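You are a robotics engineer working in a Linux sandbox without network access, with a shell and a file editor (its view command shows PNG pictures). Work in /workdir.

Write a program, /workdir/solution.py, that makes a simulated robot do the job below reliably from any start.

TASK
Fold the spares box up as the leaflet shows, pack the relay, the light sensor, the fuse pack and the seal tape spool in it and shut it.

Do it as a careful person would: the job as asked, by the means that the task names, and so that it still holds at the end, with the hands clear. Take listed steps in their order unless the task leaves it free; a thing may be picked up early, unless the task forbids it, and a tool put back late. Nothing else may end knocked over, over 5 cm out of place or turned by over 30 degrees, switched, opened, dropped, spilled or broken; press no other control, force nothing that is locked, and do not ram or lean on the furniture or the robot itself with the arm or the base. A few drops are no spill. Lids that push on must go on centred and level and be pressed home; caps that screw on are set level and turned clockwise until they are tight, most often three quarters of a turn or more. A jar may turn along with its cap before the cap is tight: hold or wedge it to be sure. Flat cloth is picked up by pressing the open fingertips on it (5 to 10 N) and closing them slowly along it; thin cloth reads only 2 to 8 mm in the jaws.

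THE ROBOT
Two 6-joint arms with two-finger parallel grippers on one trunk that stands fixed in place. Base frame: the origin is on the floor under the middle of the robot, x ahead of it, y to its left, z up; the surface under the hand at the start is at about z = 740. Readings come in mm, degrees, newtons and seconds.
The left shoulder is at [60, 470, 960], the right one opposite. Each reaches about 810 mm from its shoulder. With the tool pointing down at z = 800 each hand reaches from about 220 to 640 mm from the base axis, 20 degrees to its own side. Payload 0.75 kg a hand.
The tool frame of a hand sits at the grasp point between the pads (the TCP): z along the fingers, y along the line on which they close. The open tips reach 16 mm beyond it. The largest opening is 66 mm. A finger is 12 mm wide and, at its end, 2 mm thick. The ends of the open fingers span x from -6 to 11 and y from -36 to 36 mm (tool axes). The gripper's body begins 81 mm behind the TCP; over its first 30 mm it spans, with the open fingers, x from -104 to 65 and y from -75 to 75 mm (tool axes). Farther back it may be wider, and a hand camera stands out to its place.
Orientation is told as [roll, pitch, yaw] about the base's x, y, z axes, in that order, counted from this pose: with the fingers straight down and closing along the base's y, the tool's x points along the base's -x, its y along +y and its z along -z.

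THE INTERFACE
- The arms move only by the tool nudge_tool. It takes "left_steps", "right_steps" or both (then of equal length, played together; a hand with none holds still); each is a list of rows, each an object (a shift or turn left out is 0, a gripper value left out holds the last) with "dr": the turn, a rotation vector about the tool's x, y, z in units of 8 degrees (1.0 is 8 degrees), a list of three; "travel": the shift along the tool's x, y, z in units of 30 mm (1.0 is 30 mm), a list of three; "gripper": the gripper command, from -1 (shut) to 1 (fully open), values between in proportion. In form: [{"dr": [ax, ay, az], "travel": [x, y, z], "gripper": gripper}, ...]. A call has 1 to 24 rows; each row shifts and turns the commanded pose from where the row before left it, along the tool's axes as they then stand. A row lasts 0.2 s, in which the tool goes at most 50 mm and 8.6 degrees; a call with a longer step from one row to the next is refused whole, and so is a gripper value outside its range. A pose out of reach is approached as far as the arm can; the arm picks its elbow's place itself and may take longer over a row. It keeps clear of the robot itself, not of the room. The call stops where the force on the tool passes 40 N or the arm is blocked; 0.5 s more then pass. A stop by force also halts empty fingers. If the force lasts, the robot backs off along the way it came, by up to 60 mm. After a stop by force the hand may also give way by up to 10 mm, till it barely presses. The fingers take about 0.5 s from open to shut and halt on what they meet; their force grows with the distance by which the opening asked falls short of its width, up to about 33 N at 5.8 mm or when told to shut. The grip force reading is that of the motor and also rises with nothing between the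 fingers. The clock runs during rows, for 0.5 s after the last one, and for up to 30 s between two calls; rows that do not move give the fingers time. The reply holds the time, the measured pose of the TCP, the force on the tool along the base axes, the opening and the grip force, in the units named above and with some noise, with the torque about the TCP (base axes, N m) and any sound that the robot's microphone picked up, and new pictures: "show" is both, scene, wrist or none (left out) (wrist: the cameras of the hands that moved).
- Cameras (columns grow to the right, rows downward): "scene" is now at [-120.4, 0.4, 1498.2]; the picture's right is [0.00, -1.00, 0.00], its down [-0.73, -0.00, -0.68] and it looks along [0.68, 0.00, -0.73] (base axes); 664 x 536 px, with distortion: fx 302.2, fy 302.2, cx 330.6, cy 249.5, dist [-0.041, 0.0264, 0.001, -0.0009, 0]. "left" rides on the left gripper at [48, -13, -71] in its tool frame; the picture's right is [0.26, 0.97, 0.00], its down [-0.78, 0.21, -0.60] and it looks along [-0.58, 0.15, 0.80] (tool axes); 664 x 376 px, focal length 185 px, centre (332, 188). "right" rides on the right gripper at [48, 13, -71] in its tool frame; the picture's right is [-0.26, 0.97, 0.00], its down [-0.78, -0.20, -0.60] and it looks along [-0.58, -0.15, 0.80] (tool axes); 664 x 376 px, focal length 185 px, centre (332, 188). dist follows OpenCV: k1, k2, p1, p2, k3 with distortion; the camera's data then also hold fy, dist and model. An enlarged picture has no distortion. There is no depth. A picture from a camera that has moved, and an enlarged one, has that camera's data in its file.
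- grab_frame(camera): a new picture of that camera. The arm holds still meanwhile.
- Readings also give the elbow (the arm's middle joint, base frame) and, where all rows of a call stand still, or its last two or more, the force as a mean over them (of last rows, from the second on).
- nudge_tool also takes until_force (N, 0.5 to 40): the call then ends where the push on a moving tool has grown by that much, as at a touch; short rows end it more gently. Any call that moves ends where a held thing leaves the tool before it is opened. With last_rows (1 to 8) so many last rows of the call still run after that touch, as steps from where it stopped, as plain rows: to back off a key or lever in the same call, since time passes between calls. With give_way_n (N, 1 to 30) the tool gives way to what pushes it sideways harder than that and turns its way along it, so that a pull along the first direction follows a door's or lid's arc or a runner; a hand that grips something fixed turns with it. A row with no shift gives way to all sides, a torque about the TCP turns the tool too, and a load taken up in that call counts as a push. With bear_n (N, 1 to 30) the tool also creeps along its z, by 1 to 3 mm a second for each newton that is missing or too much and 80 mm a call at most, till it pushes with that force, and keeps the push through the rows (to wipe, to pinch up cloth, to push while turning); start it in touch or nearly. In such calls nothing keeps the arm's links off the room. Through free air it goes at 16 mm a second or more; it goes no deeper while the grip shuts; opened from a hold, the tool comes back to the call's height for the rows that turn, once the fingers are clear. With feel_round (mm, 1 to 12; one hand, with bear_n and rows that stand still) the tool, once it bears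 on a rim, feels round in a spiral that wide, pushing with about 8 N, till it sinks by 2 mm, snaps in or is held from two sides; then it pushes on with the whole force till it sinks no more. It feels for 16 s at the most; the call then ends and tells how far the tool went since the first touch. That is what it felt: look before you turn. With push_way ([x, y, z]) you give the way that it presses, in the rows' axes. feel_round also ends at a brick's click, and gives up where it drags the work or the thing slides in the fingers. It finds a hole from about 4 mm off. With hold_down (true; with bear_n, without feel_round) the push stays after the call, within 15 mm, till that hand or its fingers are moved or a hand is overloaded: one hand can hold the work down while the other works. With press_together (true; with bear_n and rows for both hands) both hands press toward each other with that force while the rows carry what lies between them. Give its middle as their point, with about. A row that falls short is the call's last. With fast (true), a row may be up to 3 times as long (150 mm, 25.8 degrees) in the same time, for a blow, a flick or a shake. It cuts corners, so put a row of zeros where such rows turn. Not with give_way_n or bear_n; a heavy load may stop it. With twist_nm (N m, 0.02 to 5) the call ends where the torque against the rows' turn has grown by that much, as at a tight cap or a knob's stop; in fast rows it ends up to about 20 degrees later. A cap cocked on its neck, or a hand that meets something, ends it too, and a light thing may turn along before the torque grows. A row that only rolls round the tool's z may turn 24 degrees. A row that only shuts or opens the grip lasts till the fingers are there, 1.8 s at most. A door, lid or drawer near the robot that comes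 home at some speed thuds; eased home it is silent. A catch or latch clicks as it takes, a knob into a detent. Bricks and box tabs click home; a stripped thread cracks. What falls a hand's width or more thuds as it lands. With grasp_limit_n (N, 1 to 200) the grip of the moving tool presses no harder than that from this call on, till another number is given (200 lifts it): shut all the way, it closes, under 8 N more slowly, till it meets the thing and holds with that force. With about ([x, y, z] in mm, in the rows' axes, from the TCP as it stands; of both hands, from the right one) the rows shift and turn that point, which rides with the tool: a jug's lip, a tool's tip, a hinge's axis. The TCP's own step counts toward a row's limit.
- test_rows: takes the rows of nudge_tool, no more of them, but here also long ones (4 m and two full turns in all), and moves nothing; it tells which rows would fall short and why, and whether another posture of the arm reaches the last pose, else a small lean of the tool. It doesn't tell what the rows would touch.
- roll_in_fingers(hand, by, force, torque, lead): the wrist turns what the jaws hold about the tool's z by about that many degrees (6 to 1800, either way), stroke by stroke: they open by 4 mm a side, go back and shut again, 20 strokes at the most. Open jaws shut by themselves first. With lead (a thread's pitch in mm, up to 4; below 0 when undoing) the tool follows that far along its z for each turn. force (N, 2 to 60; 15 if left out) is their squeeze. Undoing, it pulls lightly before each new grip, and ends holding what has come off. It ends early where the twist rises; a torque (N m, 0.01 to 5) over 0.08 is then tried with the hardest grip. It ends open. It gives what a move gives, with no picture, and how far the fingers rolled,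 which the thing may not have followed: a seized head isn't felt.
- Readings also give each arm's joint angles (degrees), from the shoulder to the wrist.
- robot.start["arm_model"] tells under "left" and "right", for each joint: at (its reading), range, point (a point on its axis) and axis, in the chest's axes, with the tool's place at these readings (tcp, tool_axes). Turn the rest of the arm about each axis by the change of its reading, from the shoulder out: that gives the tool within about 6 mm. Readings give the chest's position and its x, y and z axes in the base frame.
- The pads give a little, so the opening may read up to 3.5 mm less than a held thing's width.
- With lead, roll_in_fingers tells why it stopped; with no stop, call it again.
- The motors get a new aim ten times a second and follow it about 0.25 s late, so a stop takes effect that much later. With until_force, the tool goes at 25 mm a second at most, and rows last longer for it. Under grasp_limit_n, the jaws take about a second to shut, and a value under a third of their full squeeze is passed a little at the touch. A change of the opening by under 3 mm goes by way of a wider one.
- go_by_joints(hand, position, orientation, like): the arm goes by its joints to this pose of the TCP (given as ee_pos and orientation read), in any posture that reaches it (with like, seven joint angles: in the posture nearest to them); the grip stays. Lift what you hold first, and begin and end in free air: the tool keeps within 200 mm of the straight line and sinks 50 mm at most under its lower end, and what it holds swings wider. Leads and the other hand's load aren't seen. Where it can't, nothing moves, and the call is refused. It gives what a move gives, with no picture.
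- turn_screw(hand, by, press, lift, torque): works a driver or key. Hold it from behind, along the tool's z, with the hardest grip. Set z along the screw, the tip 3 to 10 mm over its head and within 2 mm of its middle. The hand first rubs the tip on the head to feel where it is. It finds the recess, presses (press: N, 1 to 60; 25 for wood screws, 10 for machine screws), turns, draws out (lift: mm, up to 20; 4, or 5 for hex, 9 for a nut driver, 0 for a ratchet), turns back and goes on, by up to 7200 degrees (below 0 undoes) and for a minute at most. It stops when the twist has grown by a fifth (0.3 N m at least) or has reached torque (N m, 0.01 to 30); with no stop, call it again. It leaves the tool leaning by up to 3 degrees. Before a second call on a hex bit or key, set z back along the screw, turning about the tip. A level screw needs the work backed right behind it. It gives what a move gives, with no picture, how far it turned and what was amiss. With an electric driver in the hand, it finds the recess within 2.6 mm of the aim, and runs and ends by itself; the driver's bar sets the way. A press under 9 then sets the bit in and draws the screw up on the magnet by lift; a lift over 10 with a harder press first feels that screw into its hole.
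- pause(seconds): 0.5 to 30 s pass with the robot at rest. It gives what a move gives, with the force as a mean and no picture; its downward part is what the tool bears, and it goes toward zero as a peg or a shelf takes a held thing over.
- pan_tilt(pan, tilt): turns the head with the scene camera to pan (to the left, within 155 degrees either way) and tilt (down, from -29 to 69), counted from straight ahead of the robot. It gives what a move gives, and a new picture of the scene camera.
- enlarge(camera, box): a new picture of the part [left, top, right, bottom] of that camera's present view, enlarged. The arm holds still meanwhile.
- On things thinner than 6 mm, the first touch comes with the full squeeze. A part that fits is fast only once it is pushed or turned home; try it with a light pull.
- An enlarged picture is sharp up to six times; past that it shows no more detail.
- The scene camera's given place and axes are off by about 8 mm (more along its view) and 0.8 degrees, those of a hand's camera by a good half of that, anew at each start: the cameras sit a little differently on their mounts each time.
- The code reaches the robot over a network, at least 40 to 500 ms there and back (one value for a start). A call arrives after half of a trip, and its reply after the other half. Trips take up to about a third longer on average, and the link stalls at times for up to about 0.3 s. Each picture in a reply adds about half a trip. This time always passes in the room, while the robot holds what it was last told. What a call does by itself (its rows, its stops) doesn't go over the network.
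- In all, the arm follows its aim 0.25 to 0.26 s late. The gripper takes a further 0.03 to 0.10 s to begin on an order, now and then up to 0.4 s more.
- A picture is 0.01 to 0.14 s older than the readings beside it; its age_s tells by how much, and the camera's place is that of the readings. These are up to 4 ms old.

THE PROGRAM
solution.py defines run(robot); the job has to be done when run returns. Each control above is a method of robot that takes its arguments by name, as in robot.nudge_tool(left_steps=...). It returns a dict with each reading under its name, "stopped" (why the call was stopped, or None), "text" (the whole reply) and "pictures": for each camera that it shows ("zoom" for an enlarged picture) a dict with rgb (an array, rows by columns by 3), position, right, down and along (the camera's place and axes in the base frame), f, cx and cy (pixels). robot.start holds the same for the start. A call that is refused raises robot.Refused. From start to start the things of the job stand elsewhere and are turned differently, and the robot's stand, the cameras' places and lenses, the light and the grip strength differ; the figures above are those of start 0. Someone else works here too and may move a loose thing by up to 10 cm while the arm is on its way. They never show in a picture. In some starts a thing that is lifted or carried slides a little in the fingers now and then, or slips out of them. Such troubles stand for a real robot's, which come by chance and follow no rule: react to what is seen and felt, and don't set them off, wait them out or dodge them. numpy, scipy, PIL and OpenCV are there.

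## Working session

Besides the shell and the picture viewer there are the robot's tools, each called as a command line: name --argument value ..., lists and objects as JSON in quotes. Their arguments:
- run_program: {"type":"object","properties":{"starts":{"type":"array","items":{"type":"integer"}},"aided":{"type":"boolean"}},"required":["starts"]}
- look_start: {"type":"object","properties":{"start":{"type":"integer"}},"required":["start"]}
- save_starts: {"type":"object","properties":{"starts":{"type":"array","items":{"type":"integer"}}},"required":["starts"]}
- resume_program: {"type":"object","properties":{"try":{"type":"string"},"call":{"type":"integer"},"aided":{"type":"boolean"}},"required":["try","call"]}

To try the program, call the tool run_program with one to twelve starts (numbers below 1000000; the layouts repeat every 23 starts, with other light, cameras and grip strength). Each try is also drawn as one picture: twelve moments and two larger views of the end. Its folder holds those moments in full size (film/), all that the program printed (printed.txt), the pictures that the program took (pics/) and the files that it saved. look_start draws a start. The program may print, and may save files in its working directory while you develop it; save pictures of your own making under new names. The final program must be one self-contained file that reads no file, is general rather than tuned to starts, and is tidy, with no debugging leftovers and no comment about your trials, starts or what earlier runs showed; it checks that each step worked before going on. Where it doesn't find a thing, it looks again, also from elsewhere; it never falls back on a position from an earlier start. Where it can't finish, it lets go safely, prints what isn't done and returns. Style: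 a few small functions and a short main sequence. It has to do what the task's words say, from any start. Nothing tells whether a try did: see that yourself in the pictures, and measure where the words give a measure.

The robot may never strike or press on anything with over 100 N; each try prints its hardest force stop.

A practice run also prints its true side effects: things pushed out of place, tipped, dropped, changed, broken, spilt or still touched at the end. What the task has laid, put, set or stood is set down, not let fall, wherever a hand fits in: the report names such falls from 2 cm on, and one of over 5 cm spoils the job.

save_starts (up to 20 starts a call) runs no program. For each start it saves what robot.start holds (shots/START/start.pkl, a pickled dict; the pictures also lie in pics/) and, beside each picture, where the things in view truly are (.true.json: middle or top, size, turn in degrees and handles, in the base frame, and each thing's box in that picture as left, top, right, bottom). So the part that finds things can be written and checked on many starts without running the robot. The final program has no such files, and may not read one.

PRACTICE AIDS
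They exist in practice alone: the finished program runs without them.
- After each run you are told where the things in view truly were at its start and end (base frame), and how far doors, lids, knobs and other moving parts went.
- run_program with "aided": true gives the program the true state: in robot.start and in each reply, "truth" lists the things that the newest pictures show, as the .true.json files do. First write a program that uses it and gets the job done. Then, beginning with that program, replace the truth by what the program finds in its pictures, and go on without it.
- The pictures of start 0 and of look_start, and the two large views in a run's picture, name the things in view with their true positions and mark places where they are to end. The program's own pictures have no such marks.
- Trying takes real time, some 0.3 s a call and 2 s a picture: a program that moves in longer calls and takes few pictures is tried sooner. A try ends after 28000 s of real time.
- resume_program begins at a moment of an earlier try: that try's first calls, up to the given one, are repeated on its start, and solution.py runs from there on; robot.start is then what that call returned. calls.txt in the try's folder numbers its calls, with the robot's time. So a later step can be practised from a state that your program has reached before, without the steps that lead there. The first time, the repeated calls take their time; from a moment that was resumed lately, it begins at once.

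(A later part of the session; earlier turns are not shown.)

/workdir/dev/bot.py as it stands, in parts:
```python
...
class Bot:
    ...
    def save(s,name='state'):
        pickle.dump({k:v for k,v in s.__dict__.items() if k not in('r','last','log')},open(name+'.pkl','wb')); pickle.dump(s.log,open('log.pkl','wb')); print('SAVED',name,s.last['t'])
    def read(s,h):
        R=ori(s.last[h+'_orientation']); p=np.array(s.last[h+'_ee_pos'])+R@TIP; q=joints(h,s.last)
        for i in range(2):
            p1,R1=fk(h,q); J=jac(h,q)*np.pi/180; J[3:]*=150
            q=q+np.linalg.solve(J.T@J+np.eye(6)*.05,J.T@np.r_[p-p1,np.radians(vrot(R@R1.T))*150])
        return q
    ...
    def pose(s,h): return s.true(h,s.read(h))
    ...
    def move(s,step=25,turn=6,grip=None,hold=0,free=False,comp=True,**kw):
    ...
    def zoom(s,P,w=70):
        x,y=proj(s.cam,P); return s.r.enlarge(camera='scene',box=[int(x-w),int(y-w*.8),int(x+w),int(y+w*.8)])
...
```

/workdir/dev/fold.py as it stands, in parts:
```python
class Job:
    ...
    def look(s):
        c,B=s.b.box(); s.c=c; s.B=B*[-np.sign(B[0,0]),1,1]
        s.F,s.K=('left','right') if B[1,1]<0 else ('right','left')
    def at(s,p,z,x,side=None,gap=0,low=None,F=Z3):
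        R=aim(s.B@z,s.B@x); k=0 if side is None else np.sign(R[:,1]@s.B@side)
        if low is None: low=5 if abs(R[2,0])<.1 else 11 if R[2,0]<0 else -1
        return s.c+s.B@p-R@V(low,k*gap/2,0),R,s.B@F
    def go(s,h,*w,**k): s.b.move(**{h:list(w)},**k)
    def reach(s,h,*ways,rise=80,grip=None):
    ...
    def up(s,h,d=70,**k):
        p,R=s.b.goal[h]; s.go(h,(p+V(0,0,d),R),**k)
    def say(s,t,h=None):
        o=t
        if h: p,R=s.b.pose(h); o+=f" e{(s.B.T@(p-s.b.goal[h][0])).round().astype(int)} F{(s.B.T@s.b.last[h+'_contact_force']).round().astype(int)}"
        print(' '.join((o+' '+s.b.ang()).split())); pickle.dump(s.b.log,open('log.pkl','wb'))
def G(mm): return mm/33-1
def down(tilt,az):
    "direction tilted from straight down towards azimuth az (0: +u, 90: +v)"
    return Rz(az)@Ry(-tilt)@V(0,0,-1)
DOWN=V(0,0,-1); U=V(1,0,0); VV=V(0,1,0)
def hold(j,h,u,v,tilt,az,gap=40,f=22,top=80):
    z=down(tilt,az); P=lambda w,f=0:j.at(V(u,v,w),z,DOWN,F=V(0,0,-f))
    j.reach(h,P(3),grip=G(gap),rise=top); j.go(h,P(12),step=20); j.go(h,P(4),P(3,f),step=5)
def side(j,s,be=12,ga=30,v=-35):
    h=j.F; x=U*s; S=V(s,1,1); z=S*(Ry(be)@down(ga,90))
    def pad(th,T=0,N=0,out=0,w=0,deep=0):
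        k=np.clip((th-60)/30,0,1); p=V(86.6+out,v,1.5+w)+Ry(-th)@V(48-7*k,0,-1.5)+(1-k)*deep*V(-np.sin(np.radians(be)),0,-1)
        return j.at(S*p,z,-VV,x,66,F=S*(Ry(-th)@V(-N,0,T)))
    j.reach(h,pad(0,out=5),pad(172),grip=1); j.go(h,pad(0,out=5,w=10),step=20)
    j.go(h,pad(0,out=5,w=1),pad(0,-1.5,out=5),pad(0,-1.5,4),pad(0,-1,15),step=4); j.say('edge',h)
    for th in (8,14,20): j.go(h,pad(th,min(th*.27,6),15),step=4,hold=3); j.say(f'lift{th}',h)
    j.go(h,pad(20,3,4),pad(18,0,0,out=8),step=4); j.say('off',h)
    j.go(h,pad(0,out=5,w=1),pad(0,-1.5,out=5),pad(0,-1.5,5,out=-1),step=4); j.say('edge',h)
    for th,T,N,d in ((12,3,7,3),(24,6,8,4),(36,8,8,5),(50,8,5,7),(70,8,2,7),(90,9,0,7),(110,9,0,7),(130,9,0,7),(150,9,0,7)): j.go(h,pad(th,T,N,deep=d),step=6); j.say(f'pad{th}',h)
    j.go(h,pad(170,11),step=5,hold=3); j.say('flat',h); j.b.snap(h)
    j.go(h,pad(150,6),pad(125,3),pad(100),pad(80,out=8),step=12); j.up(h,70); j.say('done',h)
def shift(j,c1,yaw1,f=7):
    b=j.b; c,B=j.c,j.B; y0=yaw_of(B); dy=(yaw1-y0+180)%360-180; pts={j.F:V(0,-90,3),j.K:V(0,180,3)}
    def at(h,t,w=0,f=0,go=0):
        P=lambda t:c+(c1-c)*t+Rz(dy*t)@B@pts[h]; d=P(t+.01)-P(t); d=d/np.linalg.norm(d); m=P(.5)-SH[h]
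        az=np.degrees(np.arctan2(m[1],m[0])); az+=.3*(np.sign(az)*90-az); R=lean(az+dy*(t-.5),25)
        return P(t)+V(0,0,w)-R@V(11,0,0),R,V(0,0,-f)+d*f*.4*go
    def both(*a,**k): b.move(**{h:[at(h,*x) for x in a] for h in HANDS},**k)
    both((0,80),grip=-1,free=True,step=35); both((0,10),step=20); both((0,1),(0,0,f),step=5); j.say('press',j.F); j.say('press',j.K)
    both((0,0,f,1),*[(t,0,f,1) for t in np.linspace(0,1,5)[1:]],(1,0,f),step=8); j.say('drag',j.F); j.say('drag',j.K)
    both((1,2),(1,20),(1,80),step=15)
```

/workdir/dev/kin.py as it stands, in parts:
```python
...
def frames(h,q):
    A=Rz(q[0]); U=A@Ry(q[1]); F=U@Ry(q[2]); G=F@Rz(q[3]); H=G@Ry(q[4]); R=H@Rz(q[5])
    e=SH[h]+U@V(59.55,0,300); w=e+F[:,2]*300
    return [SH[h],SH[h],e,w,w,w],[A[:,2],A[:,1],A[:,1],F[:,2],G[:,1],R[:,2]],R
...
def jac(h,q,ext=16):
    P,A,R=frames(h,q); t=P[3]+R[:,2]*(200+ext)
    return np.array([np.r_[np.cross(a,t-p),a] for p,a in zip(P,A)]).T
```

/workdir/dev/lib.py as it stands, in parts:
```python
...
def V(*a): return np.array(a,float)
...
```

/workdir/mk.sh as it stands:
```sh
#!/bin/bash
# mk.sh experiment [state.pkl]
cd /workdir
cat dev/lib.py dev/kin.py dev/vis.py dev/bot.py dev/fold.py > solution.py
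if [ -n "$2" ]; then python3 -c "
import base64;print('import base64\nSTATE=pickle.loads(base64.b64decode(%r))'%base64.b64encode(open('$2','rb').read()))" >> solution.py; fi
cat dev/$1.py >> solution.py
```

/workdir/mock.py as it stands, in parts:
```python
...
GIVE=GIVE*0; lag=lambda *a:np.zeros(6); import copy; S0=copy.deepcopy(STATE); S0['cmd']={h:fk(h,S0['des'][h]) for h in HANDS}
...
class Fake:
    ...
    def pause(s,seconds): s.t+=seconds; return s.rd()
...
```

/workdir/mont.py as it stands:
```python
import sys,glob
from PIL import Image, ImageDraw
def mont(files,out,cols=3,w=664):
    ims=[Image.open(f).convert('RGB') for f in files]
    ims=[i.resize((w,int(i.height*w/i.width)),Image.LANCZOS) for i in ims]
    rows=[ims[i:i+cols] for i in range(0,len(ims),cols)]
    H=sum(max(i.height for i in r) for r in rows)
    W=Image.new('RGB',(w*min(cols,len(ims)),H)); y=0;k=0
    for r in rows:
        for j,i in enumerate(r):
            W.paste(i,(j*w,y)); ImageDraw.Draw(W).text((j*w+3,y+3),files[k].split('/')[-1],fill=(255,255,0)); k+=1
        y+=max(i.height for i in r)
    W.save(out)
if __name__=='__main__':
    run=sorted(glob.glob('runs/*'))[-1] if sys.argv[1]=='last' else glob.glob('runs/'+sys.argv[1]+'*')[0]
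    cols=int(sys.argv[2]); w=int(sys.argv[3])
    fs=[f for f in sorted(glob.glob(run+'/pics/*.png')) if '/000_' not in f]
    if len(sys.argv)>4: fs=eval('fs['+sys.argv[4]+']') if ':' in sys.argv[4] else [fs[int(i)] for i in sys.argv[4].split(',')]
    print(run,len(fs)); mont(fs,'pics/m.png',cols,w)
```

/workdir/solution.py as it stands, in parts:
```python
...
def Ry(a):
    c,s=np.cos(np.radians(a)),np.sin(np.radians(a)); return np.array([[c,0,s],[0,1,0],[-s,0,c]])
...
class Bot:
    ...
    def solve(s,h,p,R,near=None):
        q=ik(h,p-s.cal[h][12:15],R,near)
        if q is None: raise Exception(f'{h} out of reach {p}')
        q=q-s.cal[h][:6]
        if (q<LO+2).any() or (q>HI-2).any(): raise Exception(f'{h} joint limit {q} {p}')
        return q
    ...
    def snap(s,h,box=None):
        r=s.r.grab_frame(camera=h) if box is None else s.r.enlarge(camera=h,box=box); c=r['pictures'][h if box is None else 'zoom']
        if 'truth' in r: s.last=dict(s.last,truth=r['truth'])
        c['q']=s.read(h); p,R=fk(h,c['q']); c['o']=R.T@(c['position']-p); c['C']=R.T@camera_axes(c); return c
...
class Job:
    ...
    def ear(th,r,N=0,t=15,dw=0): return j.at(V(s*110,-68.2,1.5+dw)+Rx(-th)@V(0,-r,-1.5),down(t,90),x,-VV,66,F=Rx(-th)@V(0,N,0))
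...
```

resume_program --try "027_start19" --call 44 --aided true

```text
start 19: the program crashed; ended at 96 s after 3 calls; force stops 1, the hardest at 40 N; side effects: kit box is still touched; picture: runs/029_start19/film.png
truly, at the start (base frame, mm): spares box middle [421.0, 35.0, 741.0], turned 173.0 degrees; relay middle [395.0, 363.0, 750.0], turned -28.0 degrees; spares box inside top [421.0, 33.0, 743.0], turned 173.0 degrees; light sensor middle [548.0, 375.0, 749.0], turned -155.0 degrees; fuse pack middle [286.0, -350.0, 749.0], turned 38.0 degrees; seal tape spool middle [447.0, -420.0, 748.0], turned -107.0 degrees; spares box right front ear middle [323.0, 144.0, 741.0], turned to -0.0 degrees (shut 90.0, open 0.0); spares box wall top middle [436.0, 157.0, 741.0], turned to -0.0 degrees (shut 90.0, open 0.0); spares box inner wall middle [439.0, 184.0, 741.0], turned to 0.0 degrees (shut 90.0, open 0.0); spares box front wall middle [433.0, 130.0, 741.0], turned to -0.0 degrees (shut 90.0, open 0.0); spares box right side middle [311.0, 48.0, 741.0], turned to 0.0 degrees (shut 90.0, open 0.0); spares box left front ear middle [543.0, 118.0, 741.0], turned to -0.0 degrees (shut 90.0, open 0.0); spares box left side middle [531.0, 22.0, 741.0], turned to 0.0 degrees (shut 90.0, open 0.0); spares box right back ear middle [300.0, -47.0, 741.0], turned to 0.0 degrees (shut 90.0, open 0.0); spares box back wall middle [410.0, -60.0, 741.0], turned to -0.0 degrees (shut 90.0, open 0.0); spares box right lid wing middle [299.0, -141.0, 741.0], turned to 0.0 degrees (shut 90.0, open 0.0)
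truly, at the end (base frame, mm): spares box middle [412.0, 19.0, 741.0], turned 175.0 degrees; relay middle [395.0, 363.0, 750.0], turned -28.0 degrees; spares box inside top [412.0, 17.0, 743.0], turned 175.0 degrees; light sensor middle [548.0, 375.0, 749.0], turned -155.0 degrees; fuse pack middle [286.0, -350.0, 749.0], turned 38.0 degrees; seal tape spool middle [447.0, -420.0, 748.0], turned -107.0 degrees; spares box right side middle [302.0, 29.0, 742.0], turned to 0.0 degrees (shut 90.0, open 0.0); spares box right front ear middle [312.0, 126.0, 742.0], turned to 0.4 degrees (shut 90.0, open 0.0); spares box back wall middle [403.0, -77.0, 742.0], turned to 0.1 degrees (shut 90.0, open 0.0); spares box front wall middle [421.0, 114.0, 742.0], turned to 0.8 degrees (shut 90.0, open 0.0); spares box left side middle [523.0, 8.0, 742.0], turned to 0.2 degrees (shut 90.0, open 0.0); spares box right back ear middle [293.0, -66.0, 742.0], turned to 1.1 degrees (shut 90.0, open 0.0); spares box wall top middle [424.0, 141.0, 742.0], turned to 0.1 degrees (shut 90.0, open 0.0); spares box left front ear middle [532.0, 105.0, 742.0], turned to 0.3 degrees (shut 90.0, open 0.0); spares box inner wall middle [427.0, 168.0, 743.0], turned to 0.0 degrees (shut 90.0, open 0.0); spares box lid middle [395.0, -167.0, 742.0], turned to -0.2 degrees (shut 90.0, open 0.0)
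truly, parts that move: spares box right front ear turns from 90 (shut) to 0 (open) degrees: -0 at the start, -0 to 0.4 on the way, 0.4 at the end; spares box wall top turns from 90 (shut) to 0 (open) degrees: -0 at the start, -0 to 0.1 on the way, 0.1 at the end; spares box inner wall turns from 90 (shut) to 0 (open) degrees: 0 at the start, 0 to 0 on the way, 0 at the end; spares box front wall turns from 90 (shut) to 0 (open) degrees: -0 at the start, -0 to 0.8 on the way, 0.8 at the end; spares box right side turns from 90 (shut) to 0 (open) degrees: 0 at the start, 0 to 0.1 on the way, 0 at the end; spares box left front ear turns from 90 (shut) to 0 (open) degrees: -0 at the start, -0 to 0.3 on the way, 0.3 at the end; spares box left side turns from 90 (shut) to 0 (open) degrees: 0 at the start, 0 to 0.2 on the way, 0.2 at the end; spares box right back ear turns from 90 (shut) to 0 (open) degrees: 0 at the start, 0 to 1.1 on the way, 1.1 at the end
  NOTE stopped in row 8 (right hand): the force on the tool passed its limit at 40 N (the readings are from after the stop); the commanded pose is now the measured one
Traceback (most recent call last):
  File "solution.py", line 295, in run
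    side(j,1,10,30); j.look(); b.save('near'); side(j,-1,8,42); b.zoom(j.c,90); b.save()
    ~~~~^^^^^^^^^^^
  File "solution.py", line 274, in side
    j.go(h,pad(0,out=5,w=1),pad(0,-1.5,out=5),pad(0,-1.5,4),pad(0,-1,15),step=4); j.say('edge',h)
    ~~~~^^^^^^^^^^^^^^^^^^^^^^^^^^^^^^^^^^^^^^^^^^^^^^^^^^^^^^^^^^^^^^^^^^^^^^^^
  File "solution.py", line 238, in go
    def go(s,h,*w,**k): s.b.move(**{h:list(w)},**k)
                        ~~~~~~~~^^^^^^^^^^^^^^^^^^^
  File "solution.py", line 153, in move
    raise Exception('stopped')
Exception: stopped
```

```bash
cd /workdir && cat > an8.py <<'E'
import glob
exec(open('dev/lib.py').read()); exec(open('dev/kin.py').read())
np.set_printoptions(precision=2)
L=[]
for f in sorted(glob.glob('runs/0[12]*/log.pkl')):
    l=pickle.load(open(f,'rb')); L+=[e for e in l if e.get('cmd') is not None and 'T' in e]; 
print(len(L))
for i in range(6):
    A=[];y=[]
    for e in L:
        h=e['h'];q=e['q']; J=jac(h,q,0); tau=J[:3].T@np.array(e['F'])/1000+J[3:].T@np.array(e['T'])
        P,Ax,R=frames(h,q); a,b=np.sin(np.radians([q[1]+11.2,q[1]+q[2]])); t=[np.cross(R[:,2],[0,0,-1])@x for x in Ax]
        A.append([tau[i],a,b,t[i],1]); y.append((q-e['cmd'])[i])
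    A=np.array(A);y=np.array(y); ok=np.abs(y)<15
    for k in range(4):
        x=np.linalg.lstsq(A[ok],y[ok],rcond=None)[0]; r=y-A@x; ok=np.abs(r)<3*r[ok].std()
    print(i,x,r[ok].std().round(2),ok.sum(),'tau range',A[:,0].min().round(2),A[:,0].max().round(2), 'y',y[ok].std().round(2))
E
python3 an8.py; head -c 1500 runs/027_start19/printed.txt
```

```text
131
0 [ 0.78 -0.76  0.56  0.    0.07] 0.33 130 tau range -8.01 5.9 y 1.83
1 [ 0.3   0.76 -0.12 -0.44  0.89] 0.62 131 tau range -17.76 4.57 y 1.31
2 [ 0.25 -0.77  1.68  0.87 -0.42] 0.29 131 tau range -10.17 6.48 y 0.66
3 [ 1.    0.64 -0.26  0.55 -0.4 ] 0.54 130 tau range -0.74 2.46 y 0.74
4 [ 0.47  0.16  0.07  0.18 -0.2 ] 0.28 131 tau range -2.45 4.44 y 0.58
5 [ 0.71 -0.51  0.32 -0.    0.26] 0.53 127 tau range -0.25 0.33 y 0.53
press e[ 2 0 -1] F[ 7 -5 20] box [422, 35] 173
press e[1 2 0] F[ 3 7 19] box [422, 35] 173
drag e[-3 -2 0] F[-3 2 5] box [403, 23] 178
drag e[2 1 1] F[-2 -4 7] box [403, 23] 178
at box [403, 23] 178
SAVED held 90.3
touch e[-1 -2 0] F[ 3 -15 5] box [403, 23] 178
ear e[-1 -3 -3] F[ 1 -8 0] box [403, 23] 178 rfe:25
free e[ 0 0 -1] F[-1 0 0] box [403, 23] 178 rfe:6
under e[ -8 -16 -5] F[ 8 -23 17] box [403, 23] 178 rfe:31 rs:11
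side25 e[ -7 -16 -10] F[ 3 -16 2] box [403, 22] 178 rfe:32 rs:11
side50 e[ -2 -16 -21] F[ 1 -6 -13] box [403, 22] 178 rfe:34 rs:14
side75 e[ 7 -15 -27] F[ 4 -9 -14] box [403, 22] 178 rfe:38 rs:25
side100 e[ 15 -13 -27] F[ 10 -11 -9] box [406, 20] 178 rfe:45 rs:42
side125 e[ 17 -10 -21] F[ 14 -16 0] box [412, 16] 177 rfe:48 rs:67
side150 e[ 17 -7 -10] F[ 19 -20 13] box [418, 12] 177 rfe:40 rs:93
  NOTE stopped in row 4 (left hand): the force on the tool passed its limit at 44 N (the readings are from after the stop); the commanded pose is now the measured one
Traceback (most recent call last):
  File "solution.py", line 296, in run
    side(j,1); j.look(); side(j,-1); b.zoom(j.c,90); b.save()
    ~~~~^^^^^
  File "solution.py", line 278, in side
    j.go(h,arc(172,4),step=5,hold=3); j.say('flat',h); j.b.snap(h)
    ~~~~^^^^^^^^^^^^^^^^^^^^^^^^^
```

```bash
cd /workdir && ls runs/029_start19/film runs/029_start19; cat runs/029_start19/calls.txt | tail -4; python3 - <<'E'
import pickle,numpy as np
np.set_printoptions(precision=1,suppress=True)
for e in pickle.load(open('runs/027_start19/log.pkl','rb'))[-22:-10]: print(e['h'],e['q'],np.array(e['F']),e['cmd']-e['q'])
E
```

```text
runs/029_start19:
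calls.txt
film
film.png
printed.txt
solution.py

runs/029_start19/film:
00_88s.png
01_88s.png
02_88s.png
03_94s.png
04_94s.png
05_94s.png
06_94s.png
07_94s.png
08_94s.png
09_96s.png
10_96s.png
11_96s.png
44 90.0 s nudge_tool
45 92.2 s nudge_tool
46 93.7 s nudge_tool
47 96.3 s nudge_tool
left [-39.6  28.4  97.  -15.8  35.2  34.9] [-2.3  0.9  0.1] [-0.  -0.3 -1.3 -0.2  0.1  0.4]
right [ 41.8  21.1 109.7  10.8  25.1 -20.6] [-1.6 -1.2  0.3] [ 0.1 -0.3 -0.8  0.9 -0.6 -1.3]
left [-39.6  36.9  98.3 -22.5  26.2  42.8] [0.  0.1 0.4] [-0.  -0.4 -0.3  0.1  0.  -0.2]
```

View /workdir/runs/029_start19/film.png

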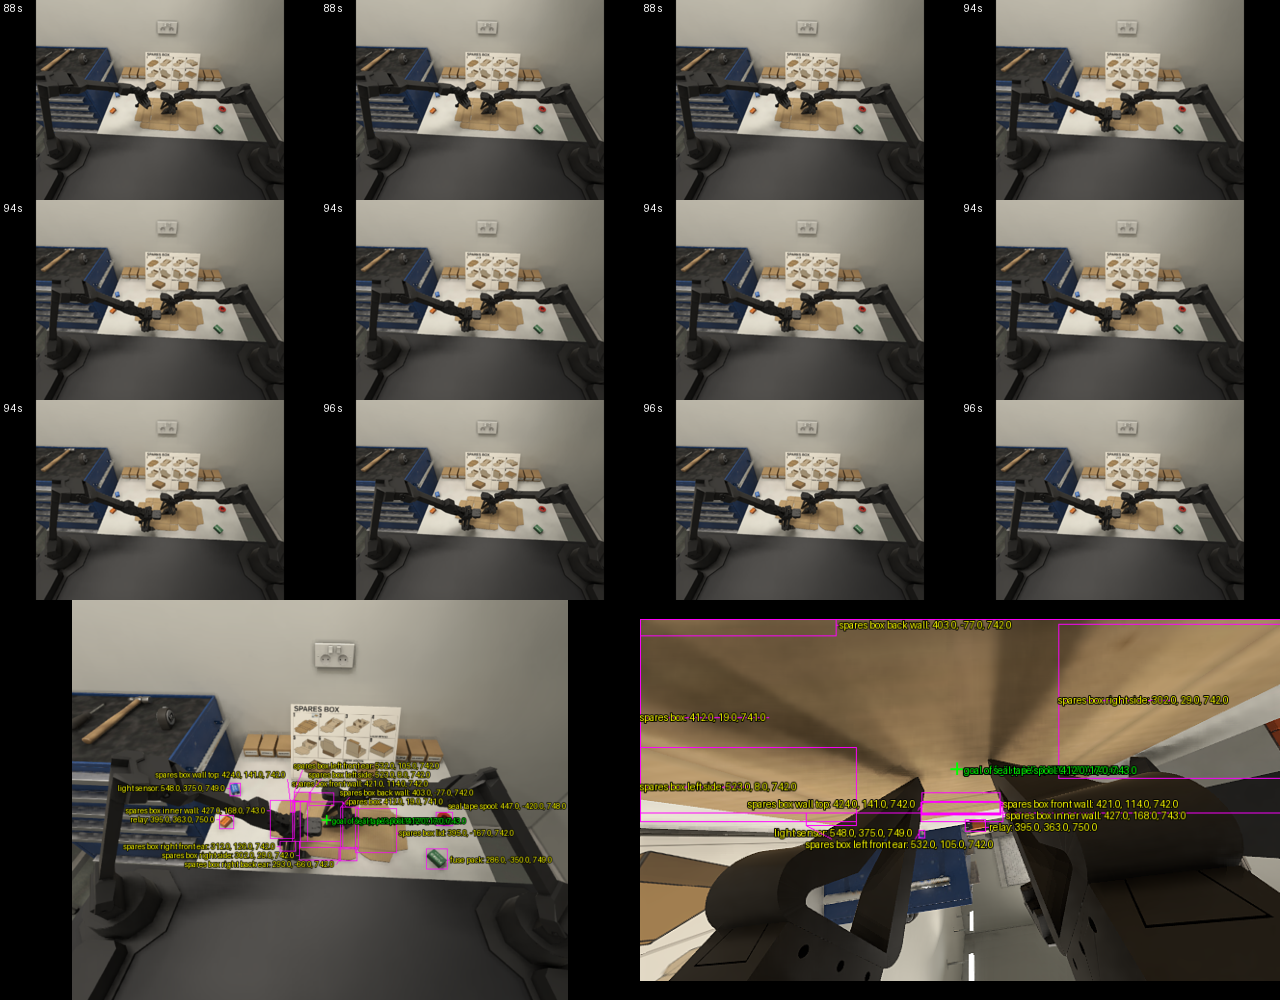

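```bash
cd /workdir && python3 - <<'E'
s=open('dev/fold.py').read()
s=s.replace("""    def go(s,h,*w,**k): s.b.move(**{h:list(w)},**k)
""","""    def go(s,h,*w,**k): s.b.move(**{h:list(w)},**k)
    def work(s,h,*w,share=.5,**k):
        "move one hand while the holding hand braces against its level force"
        o=s.K if h==s.F else s.F; p,R=s.b.goal[o]; f=V(0,0,s.b.F[o][2])
        s.b.move(**{h:list(w),o:[(p,R,f-share*V(1,1,0)*x[2]) for x in w]},**k)
    def press(s,h,f):
        for i in range(4):
            e=f-s.b.last[h+'_contact_force'][2]
            if abs(e)<1.5: break
            s.go(h,(*s.b.goal[h],s.b.F[h]-V(0,0,e)),hold=1)
""")
s=s.replace("""        if h: p,R=s.b.pose(h); o+=""","""        for h in (h,s.K if h==s.F else s.F) if h else (): p,R=s.b.pose(h); o+=""")
a=s.index('def side(j,s'); b=s.index('def shift(')
t=s[a:b].replace('j.go(h,pad(0,out=5,w=1),pad(0,-1.5,out=5),pad(0,-1.5,4),pad(0,-1,15),step=4)',"j.go(h,pad(0,out=5,w=1),pad(0,-1,out=5),step=4); j.say('down',h); j.work(h,pad(0,-1,3),step=4); j.say('near',h); j.work(h,pad(0,-1,11),step=4)").replace('min(th*.27,6),15','min(th*.27,5),11').replace('j.go(h,pad(th','j.work(h,pad(th').replace('j.go(h,pad(20,3','j.work(h,pad(20,3').replace('j.go(h,pad(170','j.work(h,pad(170').replace('j.go(h,pad(150','j.work(h,pad(150')
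open('dev/fold.py','w').write(s[:a]+t+s[b:])
E
cat > dev/e14.py <<'E'
def run(robot):
    b=Bot(robot,STATE); j=Job(b); j.say('start',j.K); j.press(j.K,26); j.say('start',j.K)
    side(j,1,10,30); j.look(); b.save('near'); side(j,-1,8,42); b.zoom(j.c,90); b.save()
E
./mk.sh e14 held.pkl && python3 mock.py "[(403,23,178)]" | tail -1
```

```text
ok (403, 23, 178) 87
```

resume_program --try "027_start19" --call 44 --aided true

```text
start 19: the program ran to its end; ended at 155 s after 48 calls; force stops 0; side effects: kit box is still touched; kit box left side is still touched; picture: runs/030_start19/film.png
truly, at the start (base frame, mm): spares box middle [421.0, 35.0, 741.0], turned 173.0 degrees; relay middle [395.0, 363.0, 750.0], turned -28.0 degrees; spares box inside top [421.0, 33.0, 743.0], turned 173.0 degrees; light sensor middle [548.0, 375.0, 749.0], turned -155.0 degrees; fuse pack middle [286.0, -350.0, 749.0], turned 38.0 degrees; seal tape spool middle [447.0, -420.0, 748.0], turned -107.0 degrees; spares box right front ear middle [323.0, 144.0, 741.0], turned to -0.0 degrees (shut 90.0, open 0.0); spares box wall top middle [436.0, 157.0, 741.0], turned to -0.0 degrees (shut 90.0, open 0.0); spares box inner wall middle [439.0, 184.0, 741.0], turned to 0.0 degrees (shut 90.0, open 0.0); spares box front wall middle [433.0, 130.0, 741.0], turned to -0.0 degrees (shut 90.0, open 0.0); spares box right side middle [311.0, 48.0, 741.0], turned to 0.0 degrees (shut 90.0, open 0.0); spares box left front ear middle [543.0, 118.0, 741.0], turned to -0.0 degrees (shut 90.0, open 0.0); spares box left side middle [531.0, 22.0, 741.0], turned to 0.0 degrees (shut 90.0, open 0.0); spares box right back ear middle [300.0, -47.0, 741.0], turned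 to 0.0 degrees (shut 90.0, open 0.0); spares box back wall middle [410.0, -60.0, 741.0], turned to -0.0 degrees (shut 90.0, open 0.0); spares box right lid wing middle [299.0, -141.0, 741.0], turned to 0.0 degrees (shut 90.0, open 0.0)
truly, at the end (base frame, mm): spares box middle [402.0, 23.0, 741.0], turned 178.0 degrees; relay middle [395.0, 363.0, 750.0], turned -28.0 degrees; spares box inside top [402.0, 22.0, 743.0], turned 178.0 degrees; light sensor middle [548.0, 375.0, 749.0], turned -155.0 degrees; fuse pack middle [286.0, -350.0, 749.0], turned 38.0 degrees; seal tape spool middle [447.0, -420.0, 748.0], turned -107.0 degrees; spares box left side middle [471.0, 21.0, 758.0], turned to 136.3 degrees (shut 90.0, open 0.0); spares box back wall middle [399.0, -72.0, 741.0], turned to 0.1 degrees (shut 90.0, open 0.0); spares box right side middle [301.0, 27.0, 760.0], turned to 50.8 degrees (shut 90.0, open 0.0); spares box front wall middle [406.0, 119.0, 742.0], turned to 0.0 degrees (shut 90.0, open 0.0); spares box left back ear middle [472.0, -74.0, 763.0], turned to -14.2 degrees (shut 90.0, open 0.0); spares box left front ear middle [480.0, 117.0, 763.0], turned to -14.2 degrees (shut 90.0, open 0.0); spares box wall top middle [407.0, 146.0, 742.0], turned to 0.1 degrees (shut 90.0, open 0.0); spares box right back ear middle [297.0, -68.0, 760.0], turned to 0.1 degrees (shut 90.0, open 0.0); spares box right front ear middle [304.0, 124.0, 760.0], turned to 0.0 degrees (shut 90.0, open 0.0); spares box inner wall middle [408.0, 173.0, 742.0], turned to 0.0 degrees (shut 90.0, open 0.0)
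truly, parts that move: spares box right front ear turns from 90 (shut) to 0 (open) degrees: -0 at the start, -0 to 0.1 on the way, 0 at the end; spares box wall top turns from 90 (shut) to 0 (open) degrees: -0 at the start, -0 to 0.1 on the way, 0.1 at the end; spares box inner wall turns from 90 (shut) to 0 (open) degrees: 0 at the start, 0 to 0 on the way, 0 at the end; spares box front wall turns from 90 (shut) to 0 (open) degrees: -0 at the start, -0 to -0 on the way, 0 at the end; spares box right side turns from 90 (shut) to 0 (open) degrees: 0 at the start, 0 to 94.1 on the way, 50.8 at the end; spares box left front ear turns from 90 (shut) to 0 (open) degrees: -0 at the start, -31.4 to 0.1 on the way, -14.2 at the end; spares box left side turns from 90 (shut) to 0 (open) degrees: 0 at the start, 0 to 148 on the way, 136.3 at the end; spares box right back ear turns from 90 (shut) to 0 (open) degrees: 0 at the start, 0 to 0.1 on the way, 0.1 at the end
02, 23] 178 rs:5
edge e[-1 1 0] F[ 7 -1 3] e[-1 -1 0] F[ 0 2 28] box [402, 23] 178 rs:5
pad12 e[-2 1 0] F[ 9 0 -2] e[-1 -1 0] F[-2 5 30] box [402, 23] 178 rs:14
pad24 e[-2 1 2] F[12 -2 -2] e[-1 -1 0] F[-4 5 28] box [402, 23] 178 rs:27
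pad36 e[-24 -3 12] F[3 1 0] e[-1 -1 0] F[-5 3 30] box [402, 23] 178 rs:70
pad50 e[-22 -6 7] F[ 4 1 -3] e[-1 -1 0] F[-5 5 28] box [402, 23] 178 rs:78
pad70 e[-19 -7 5] F[ 4 0 -3] e[-1 -1 0] F[-4 3 31] box [402, 23] 178 rs:94
pad90 e[-32 -14 6] F[ 3 -1 1] e[-1 -1 0] F[-4 5 32] box [402, 23] 178 rs:51
pad110 e[-27 -15 1] F[ 2 -1 1] e[-1 -1 0] F[-4 3 31] box [402, 23] 178 rs:51
pad130 e[-19 -15 -5] F[ 2 -2 1] e[-1 -1 0] F[-2 3 29] box [402, 23] 178 rs:51
pad150 e[ -9 -13 -12] F[ 2 -1 1] e[ 0 -1 0] F[-1 2 29] box [402, 23] 178 rs:51
flat e[ -6 -12 -7] F[ 9 -11 15] e[-1 -1 0] F[-1 3 27] box [402, 23] 178 rs:51
done e[0 1 0] F[ 0 0 -1] e[-1 -1 0] F[ 2 3 29] box [402, 23] 178 rs:51
SAVED near 123.3
down e[-4 -1 0] F[ 2 -1 2] e[-1 -1 0] F[ 1 4 28] box [402, 23] 178 rs:51
near e[-2 -1 0] F[-4 0 2] e[-1 -1 0] F[ 2 3 29] box [402, 23] 178 rs:51
edge e[ 0 -1 0] F[-9 -3 3] e[-1 -1 0] F[ 7 3 30] box [402, 23] 178 rs:51
lift8 e[ 0 -1 -4] F[-15 0 -1] e[-1 -1 0] F[ 8 2 30] box [402, 23] 178 ls:4 rs:51
lift14 e[ 0 -1 -3] F[-15 -1 -3] e[-1 -1 0] F[ 9 4 29] box [402, 23] 178 ls:11 rs:51
lift20 e[ 0 -1 -2] F[-15 -2 -1] e[-1 -1 0] F[ 8 1 29] box [402, 23] 178 ls:18 rs:51
off e[ 1 -1 -1] F[ 3 -1 0] e[-1 -1 0] F[ 3 3 28] box [402, 23] 178 ls:3 rs:51
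edge e[-1 -1 0] F[-8 -1 1] e[-1 -1 0] F[ 2 3 30] box [402, 23] 178 ls:3 rs:51
pad12 e[ 0 -1 -2] F[-9 1 -2] e[-1 -1 0] F[ 7 3 29] box [402, 23] 178 ls:10 rs:51
pad24 e[-2 -1 -2] F[-13 0 -3] e[-1 -1 0] F[ 6 2 29] box [402, 23] 178 ls:20 rs:51
pad36 e[-1 -1 1] F[-11 -3 0] e[-1 -1 0] F[ 8 3 29] box [402, 23] 178 ls:35 rs:51
pad50 e[11 10 0] F[-7 -1 0] e[-1 -1 0] F[ 7 2 30] box [402, 23] 178 ls:65 rs:51
pad70 e[18 12 -6] F[-6 3 -3] e[-1 -1 0] F[ 6 3 30] box [402, 23] 178 ls:95 rs:51
pad90 e[20 12 -6] F[-6 1 -1] e[-1 -1 0] F[ 4 2 30] box [402, 23] 178 ls:120 rs:51
pad110 e[13 9 -2] F[-9 3 2] e[-1 -1 0] F[ 6 2 30] box [402, 23] 178 ls:127 rs:51
pad130 e[3 6 4] F[-10 3 6] e[-1 -1 0] F[ 8 4 30] box [402, 23] 178 ls:128 rs:51
pad150 e[-6 5 12] F[-9 3 13] e[ 0 -1 0] F[ 6 5 30] box [402, 23] 178 ls:131 rs:51
flat e[-16 -3 7] F[-10 2 16] e[-1 -1 0] F[ 3 3 30] box [402, 23] 178 lbe:-30 lfe:-30 ls:148 rs:51
done e[ 0 1 -1] F[ 0 0 -2] e[-1 -1 0] F[ 2 4 30] box [402, 23] 178 lbe:-14 lfe:-14 ls:136 rs:51
SAVED state 155.2
```

```bash
cd /workdir && head -8 runs/030_start19/printed.txt; python3 mont.py last 2 660
```

```text
start e[0 0 0] F[ 2 1 29] e[-1 2 2] F[ 0 0 -1] box [402, 23] 178
start e[0 0 0] F[ 1 3 26] e[-1 2 2] F[-1 1 -1] box [402, 23] 178
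down e[0 1 0] F[ 3 -5 10] e[0 0 0] F[ 0 3 28] box [402, 23] 178
near e[0 2 0] F[ 2 -1 2] e[ 0 -1 0] F[-1 4 31] box [402, 23] 178
edge e[-1 2 0] F[13 1 1] e[ 0 -1 0] F[-5 1 31] box [402, 23] 178
lift8 e[-1 2 -1] F[13 0 -3] e[ 0 -1 0] F[-6 2 29] box [402, 23] 178 rs:8
lift14 e[-1 2 -1] F[15 -2 -2] e[0 0 0] F[-4 4 29] box [402, 23] 178 rs:14
lift20 e[-2 2 0] F[14 -2 -1] e[-1 -1 0] F[-6 4 30] box [402, 23] 178 rs:21
runs/030_start19 3
```

View /workdir/pics/m.png

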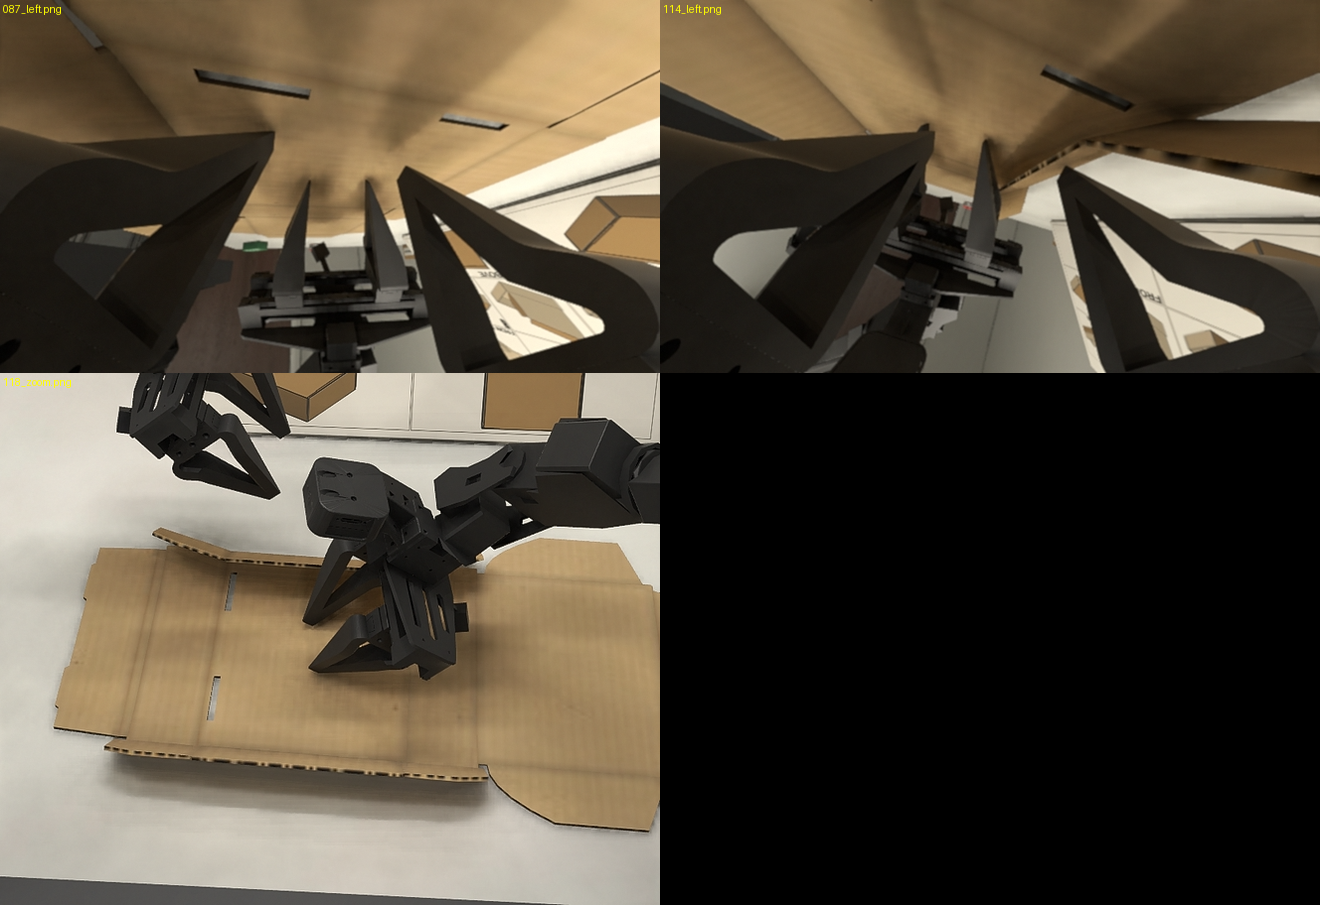

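```bash
cd /workdir && python3 - <<'E'
s=open('dev/fold.py').read()
s=s.replace("""    def press(s,h,f):""","""    def trace(s,h,ways,gain=.7,most=15,tag=None,**k):
        "follow poses one by one, learning the force that keeps the tip on them"
        b=s.b; d=np.zeros(3)
        for i,(p,R,F) in enumerate(ways):
            F=F+d; F=F*min(1,most/(np.linalg.norm(F)+1e-6)); d=F-ways[i][2]; s.work(h,(p,R,F),**k)
            J=jac(h,b.des[h])[:3]; c=gain*np.linalg.solve(J*GIVE@J.T/57296+.3*np.eye(3),p-b.pose(h)[0]); d=d+c*min(1,4/np.linalg.norm(c))
            if tag: s.say(f'{tag}{i} ff{(s.B.T@F).round().astype(int)}',h)
    def press(s,h,f):""")
s=s.replace("for h in (h,s.K if h==s.F else s.F) if h else (): p,R","if h: p,R")
a=s.index('def hold(j'); b=s.index('def shift(')
new='''def hold(j,h,u,v,tilt,az,gap=0,f=26,top=80):
    z=down(tilt,az); P=lambda w,f=0:j.at(V(u,v,w),z,DOWN,F=V(0,0,-f))
    j.reach(h,P(3),grip=G(gap),rise=top); j.go(h,P(12),step=20); j.go(h,P(4),P(3,f*.6),step=5); j.press(h,f)
def release(j,h,d=80):
    p,R=j.b.goal[h]; j.go(h,(p,R),(p+V(0,0,d),R),step=20)
def side(j,s,be=12,ga=30,v=-35):
    h=j.F; x=U*s; S=V(s,1,1); z=S*(Ry(be)@down(ga,90))
    def pad(th,T=0,N=0,out=0,w=0,r=48,deep=0):
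        p=V(86.6+out,v,1.5+w)+Ry(-th)@V(r,0,-1.5)+deep*V(-np.sin(np.radians(be)),0,-1)
        return j.at(S*p,z,-VV,x,66,F=S*(Ry(-th)@V(-N,0,T)))
    j.reach(h,pad(0,out=5),pad(160),grip=1); j.go(h,pad(0,out=5,w=10),step=20)
    j.go(h,pad(0,out=5,w=1.5),step=4); j.work(h,pad(0,-1,out=4),pad(0,-1,3),pad(0,-1,11),step=4); j.say('edge',h)
    j.work(h,*[pad(th,min(th*.27,5),11) for th in (8,14,20)],step=3,hold=5); j.say('lift',h)
    j.work(h,pad(20,3,4),pad(18,0,0,out=6),pad(0,out=5,w=1.5),step=4); j.say('off',h)
    j.work(h,pad(0,-1,out=4),pad(0,-1,5,out=-1),pad(12,3,7,deep=3),pad(24,5,7,deep=4),pad(36,5,4,deep=6),step=4); j.say('second',h)
    j.trace(h,[pad(55,4,2,deep=10),pad(75,4,r=38),pad(95,4,r=38),pad(115,4,r=38),pad(130,5,r=38),pad(142,6,r=38),pad(152,8,r=38),pad(160,9,r=38),pad(160,9,r=38)],step=6,tag='t')
    j.b.last=j.b.r.pause(seconds=8); j.say('flat',h); j.b.snap(h)
    j.work(h,pad(145,4,r=38),pad(120,2,r=38),pad(100,r=38),pad(80,out=8),step=12); j.up(h,70); j.say('done',h)
'''
open('dev/fold.py','w').write(s[:a]+new+s[b:])
E
cat > dev/e14.py <<'E'
def run(robot):
    b=Bot(robot,STATE); j=Job(b); release(j,j.K,20); hold(j,j.K,0,10,42,-90,top=20); j.say('held',j.K)
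    side(j,1,10,30); j.look(); side(j,-1,8,42); b.zoom(j.c,90); b.save()
E
./mk.sh e14 held.pkl && python3 mock.py "[(403,23,178)]"; grep -n "hold(j" runs/027_start19/solution.py | tail -1
```

```text
WARN side left platform [224.1 108.3 846.5] | j.reach(h,pad(0,out=5),pad(160),grip=1);
WARN work left platform [224.8 108.3 848. ] | s.b.move(**{h:list(w),o:[(p,R,f-share*V(
WARN side left far 602.0 | j.reach(h,pad(0,out=5),pad(160),grip=1);
WARN work left far 600.0 | s.b.move(**{h:list(w),o:[(p,R,f-share*V(
ok (403, 23, 178) 99
295:    hold(j,j.K,0,5,42,-80); j.look(); b.save('held')
```

resume_program --try "027_start19" --call 44 --aided true

```text
start 19: the program ran to its end; ended at 172 s after 47 calls; force stops 0; side effects: kit box is still touched; picture: runs/031_start19/film.png
truly, at the start (base frame, mm): spares box middle [421.0, 35.0, 741.0], turned 173.0 degrees; relay middle [395.0, 363.0, 750.0], turned -28.0 degrees; spares box inside top [421.0, 33.0, 743.0], turned 173.0 degrees; light sensor middle [548.0, 375.0, 749.0], turned -155.0 degrees; fuse pack middle [286.0, -350.0, 749.0], turned 38.0 degrees; seal tape spool middle [447.0, -420.0, 748.0], turned -107.0 degrees; spares box right front ear middle [323.0, 144.0, 741.0], turned to -0.0 degrees (shut 90.0, open 0.0); spares box wall top middle [436.0, 157.0, 741.0], turned to -0.0 degrees (shut 90.0, open 0.0); spares box inner wall middle [439.0, 184.0, 741.0], turned to 0.0 degrees (shut 90.0, open 0.0); spares box front wall middle [433.0, 130.0, 741.0], turned to -0.0 degrees (shut 90.0, open 0.0); spares box right side middle [311.0, 48.0, 741.0], turned to 0.0 degrees (shut 90.0, open 0.0); spares box left front ear middle [543.0, 118.0, 741.0], turned to -0.0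 degrees (shut 90.0, open 0.0); spares box left side middle [531.0, 22.0, 741.0], turned to 0.0 degrees (shut 90.0, open 0.0); spares box right back ear middle [300.0, -47.0, 741.0], turned to 0.0 degrees (shut 90.0, open 0.0); spares box back wall middle [410.0, -60.0, 741.0], turned to -0.0 degrees (shut 90.0, open 0.0); spares box right lid wing middle [299.0, -141.0, 741.0], turned to 0.0 degrees (shut 90.0, open 0.0)
truly, at the end (base frame, mm): spares box middle [404.0, 24.0, 741.0], turned 178.0 degrees; relay middle [395.0, 363.0, 750.0], turned -28.0 degrees; spares box inside top [404.0, 23.0, 743.0], turned 178.0 degrees; light sensor middle [548.0, 375.0, 749.0], turned -155.0 degrees; fuse pack middle [286.0, -350.0, 749.0], turned 38.0 degrees; seal tape spool middle [447.0, -420.0, 748.0], turned -107.0 degrees; spares box back wall middle [401.0, -71.0, 741.0], turned to 0.1 degrees (shut 90.0, open 0.0); spares box right side middle [320.0, 28.0, 766.0], turned to 95.3 degrees (shut 90.0, open 0.0); spares box left side middle [490.0, 21.0, 766.0], turned to 92.3 degrees (shut 90.0, open 0.0); spares box front wall middle [408.0, 120.0, 742.0], turned to 0.0 degrees (shut 90.0, open 0.0); spares box right back ear middle [298.0, -59.0, 767.0], turned to -43.6 degrees (shut 90.0, open 0.0); spares box left back ear middle [501.0, -70.0, 766.0], turned to -33.6 degrees (shut 90.0, open 0.0); spares box left front ear middle [509.0, 114.0, 766.0], turned to -30.5 degrees (shut 90.0, open 0.0); spares box wall top middle [409.0, 147.0, 742.0], turned to 0.1 degrees (shut 90.0, open 0.0); spares box right front ear middle [305.0, 119.0, 767.0], turned to -41.5 degrees (shut 90.0, open 0.0); spares box inner wall middle [411.0, 174.0, 742.0], turned to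 0.0 degrees (shut 90.0, open 0.0)
truly, parts that move: spares box right front ear turns from 90 (shut) to 0 (open) degrees: -0 at the start, -73.6 to 0.1 on the way, -41.5 at the end; spares box wall top turns from 90 (shut) to 0 (open) degrees: -0 at the start, -0 to 0.1 on the way, 0.1 at the end; spares box inner wall turns from 90 (shut) to 0 (open) degrees: 0 at the start, 0 to 0 on the way, 0 at the end; spares box front wall turns from 90 (shut) to 0 (open) degrees: -0 at the start, -0 to 0.2 on the way, 0 at the end; spares box right side turns from 90 (shut) to 0 (open) degrees: 0 at the start, 0 to 160.4 on the way, 95.3 at the end; spares box left front ear turns from 90 (shut) to 0 (open) degrees: -0 at the start, -56.4 to 0.1 on the way, -30.5 at the end; spares box left side turns from 90 (shut) to 0 (open) degrees: 0 at the start, 0 to 155.6 on the way, 92.3 at the end; spares box right back ear turns from 90 (shut) to 0 (open) degrees: 0 at the start, -77.2 to 0.1 on the way, -43.6 at the end
held e[ 0 -1 0] F[ 3 6 26] box [402, 24] 178
edge e[-3 1 0] F[13 -1 2] box [403, 24] 178
lift e[-4 1 1] F[15 -2 0] box [404, 24] 178 rs:22
off e[ 0 -2 -2] F[ 1 -4 6] box [404, 24] 178 rs:6
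second e[-3 0 0] F[ 7 -1 -2] box [404, 24] 177 rs:35
t0 ff[-4 0 1] e[ 4 1 -1] F[ 7 -2 -1] box [404, 24] 177 rs:46
t1 ff[-4 0 1] e[-6 0 3] F[ 4 -2 0] box [404, 24] 177 rs:80
t2 ff[-3 -1 0] e[-2 1 0] F[5 0 2] box [404, 24] 177 rs:93
t3 ff[-2 -2 -1] e[-1 1 -1] F[ 4 -1 3] box [404, 24] 177 rs:112
t4 ff[-1 -3 -2] e[ 0 -3 -4] F[ 4 -1 4] box [404, 24] 177 rs:129
t5 ff[-1 -2 -2] e[ 2 -3 -3] F[ 9 -6 10] box [404, 24] 177 rbe:-6 rfe:-6 rs:139
t6 ff[-2 -1 -4] e[ 3 -3 0] F[ 11 -10 17] box [404, 24] 177 rbe:-21 rfe:-21 rs:145
t7 ff[-3 1 -7] e[ 3 -3 1] F[ 15 -16 25] box [404, 24] 177 rbe:-40 rfe:-40 rs:151
t8 ff[-5 3 -9] e[ 1 -2 -3] F[ 12 -11 18] box [404, 24] 177 rbe:-75 rfe:-73 rs:160
flat e[ 0 -2 -3] F[ 11 -10 18] box [405, 24] 177 rbe:-77 rfe:-74 rs:160
done e[0 2 0] F[ 0 0 -1] box [405, 24] 177 rbe:-44 rfe:-42 rs:95
edge e[0 0 0] F[-8 -4 2] box [405, 24] 177 rbe:-44 rfe:-42 rs:95
lift e[ 1 -1 -2] F[-16 -1 -2] box [405, 24] 178 ls:17 rbe:-44 rfe:-42 rs:95
off e[-1 1 -1] F[ 3 -2 2] box [405, 24] 178 ls:2 rbe:-44 rfe:-42 rs:95
second e[-3 1 -1] F[-10 1 -2] box [405, 24] 178 ls:29 rbe:-44 rfe:-42 rs:95
t0 ff[4 0 1] e[-4 1 4] F[-9 1 1] box [405, 24] 178 ls:49 rbe:-44 rfe:-42 rs:95
t1 ff[ 5 -1 1] e[ 2 1 -1] F[-8 1 -1] box [405, 24] 178 ls:77 rbe:-44 rfe:-42 rs:95
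t2 ff[ 5 -1 0] e[ 2 1 -2] F[-5 2 0] box [405, 24] 178 ls:97 rbe:-44 rfe:-42 rs:95
t3 ff[ 5 -1 -1] e[ 3 1 -3] F[-5 1 2] box [405, 24] 178 ls:119 rbe:-44 rfe:-42 rs:95
t4 ff[ 5 -2 -2] e[ 3 0 -3] F[-6 2 1] box [405, 24] 178 ls:134 rbe:-44 rfe:-42 rs:95
t5 ff[ 4 -1 -3] e[-2 0 2] F[-5 2 3] box [405, 24] 178 lbe:-2 lfe:-2 ls:136 rbe:-44 rfe:-42 rs:95
t6 ff[ 4 -2 -5] e[-5 -1 3] F[-5 2 10] box [405, 24] 178 lbe:-11 lfe:-11 ls:140 rbe:-44 rfe:-42 rs:95
t7 ff[ 5 -2 -7] e[-8 -2 4] F[-7 2 17] box [405, 24] 178 lbe:-20 lfe:-20 ls:144 rbe:-44 rfe:-42 rs:95
t8 ff[ 6 -2 -8] e[-7 -2 3] F[-7 0 15] box [405, 24] 178 lbe:-29 lfe:-29 ls:148 rbe:-44 rfe:-42 rs:95
flat e[-5 -3 -1] F[-7 0 14] box [404, 24] 178 lbe:-62 lfe:-56 ls:156 rbe:-44 rfe:-42 rs:95
done e[ 0 0 -1] F[-1 1 -1] box [404, 24] 178 lbe:-34 lfe:-30 ls:92 rbe:-44 rfe:-42 rs:95
SAVED state 172.0
```

```bash
cd /workdir && cp runs/031_start19/state.pkl sides.pkl && tail -2 runs/031_start19/calls.txt && python3 - <<'E'
s=open('dev/fold.py').read()
b=s.index('def shift(')
new='''def ear(j,s,e,top=160,ga=25):
    h=j.F if e<0 else j.K; S=V(s,-e,1)
    def pad(a,T=0,r=42,w=22,out=0):
        c,n=np.cos(np.radians(a)),np.sin(np.radians(a)); N=V(c,-n,0)
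        p=V(86.6,-68.2,w)+r*V(-n,-c,0)+N*(1.5+6*abs(c)+2*abs(n)+out)
        return j.at(S*p,S*(Ry(6*c)@down(ga,90)),S*U,low=5,F=-S*N*T)
    st=j.at(S*V(146,-105,22),S*(Ry(6)@down(ga,90)),S*U,low=5)
    j.reach(h,st,pad(90),pad(top),grip=-1,rise=60); j.go(h,st,step=20)
    j.work(h,pad(-10,1),pad(20,2),pad(50,2),step=12); j.say('e50',h)
    j.trace(h,[pad(a,2.5) for a in (80,105,130,150,top,top)],step=10,most=7,tag='e')
    j.b.last=j.b.r.pause(seconds=4); j.say('flat',h)
    j.work(h,pad(140,1),pad(115),pad(95),pad(70),step=12); j.up(h,70); j.say('done',h)
'''
open('dev/fold.py','w').write(s[:b]+new+s[b:])
E
cat > dev/e15.py <<'E'
def park(j,h,e):
    j.go(h,j.at(V(0,e*190,170),down(25,-90*e),DOWN),free=True,step=35)
def run(robot):
    b=Bot(robot,STATE); j=Job(b)
    ear(j,-1,-1); ear(j,1,-1); release(j,j.K); park(j,j.K,1); j.look(); hold(j,j.F,0,-10,33,90,f=20); ear(j,1,1); ear(j,-1,1); b.zoom(j.c,90); b.save()
E
./mk.sh e15 sides.pkl && python3 mock.py "[(404,24,178)]"
```

```text
90 172.0 s nudge_tool
91 172.2 s enlarge
WARN ear left far 602.0 | j.reach(h,st,pad(90),pad(top),grip=-1,ri
WARN ear left platform [211.2 157.1 845.3] | j.reach(h,st,pad(90),pad(top),grip=-1,ri
WARN ear right platform [ 202.8 -100.4 842.7] | j.reach(h,st,pad(90),pad(top),grip=-1,ri
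WARN ear right far 601.0 | j.reach(h,st,pad(90),pad(top),grip=-1,ri
ok (404, 24, 178) 124
```

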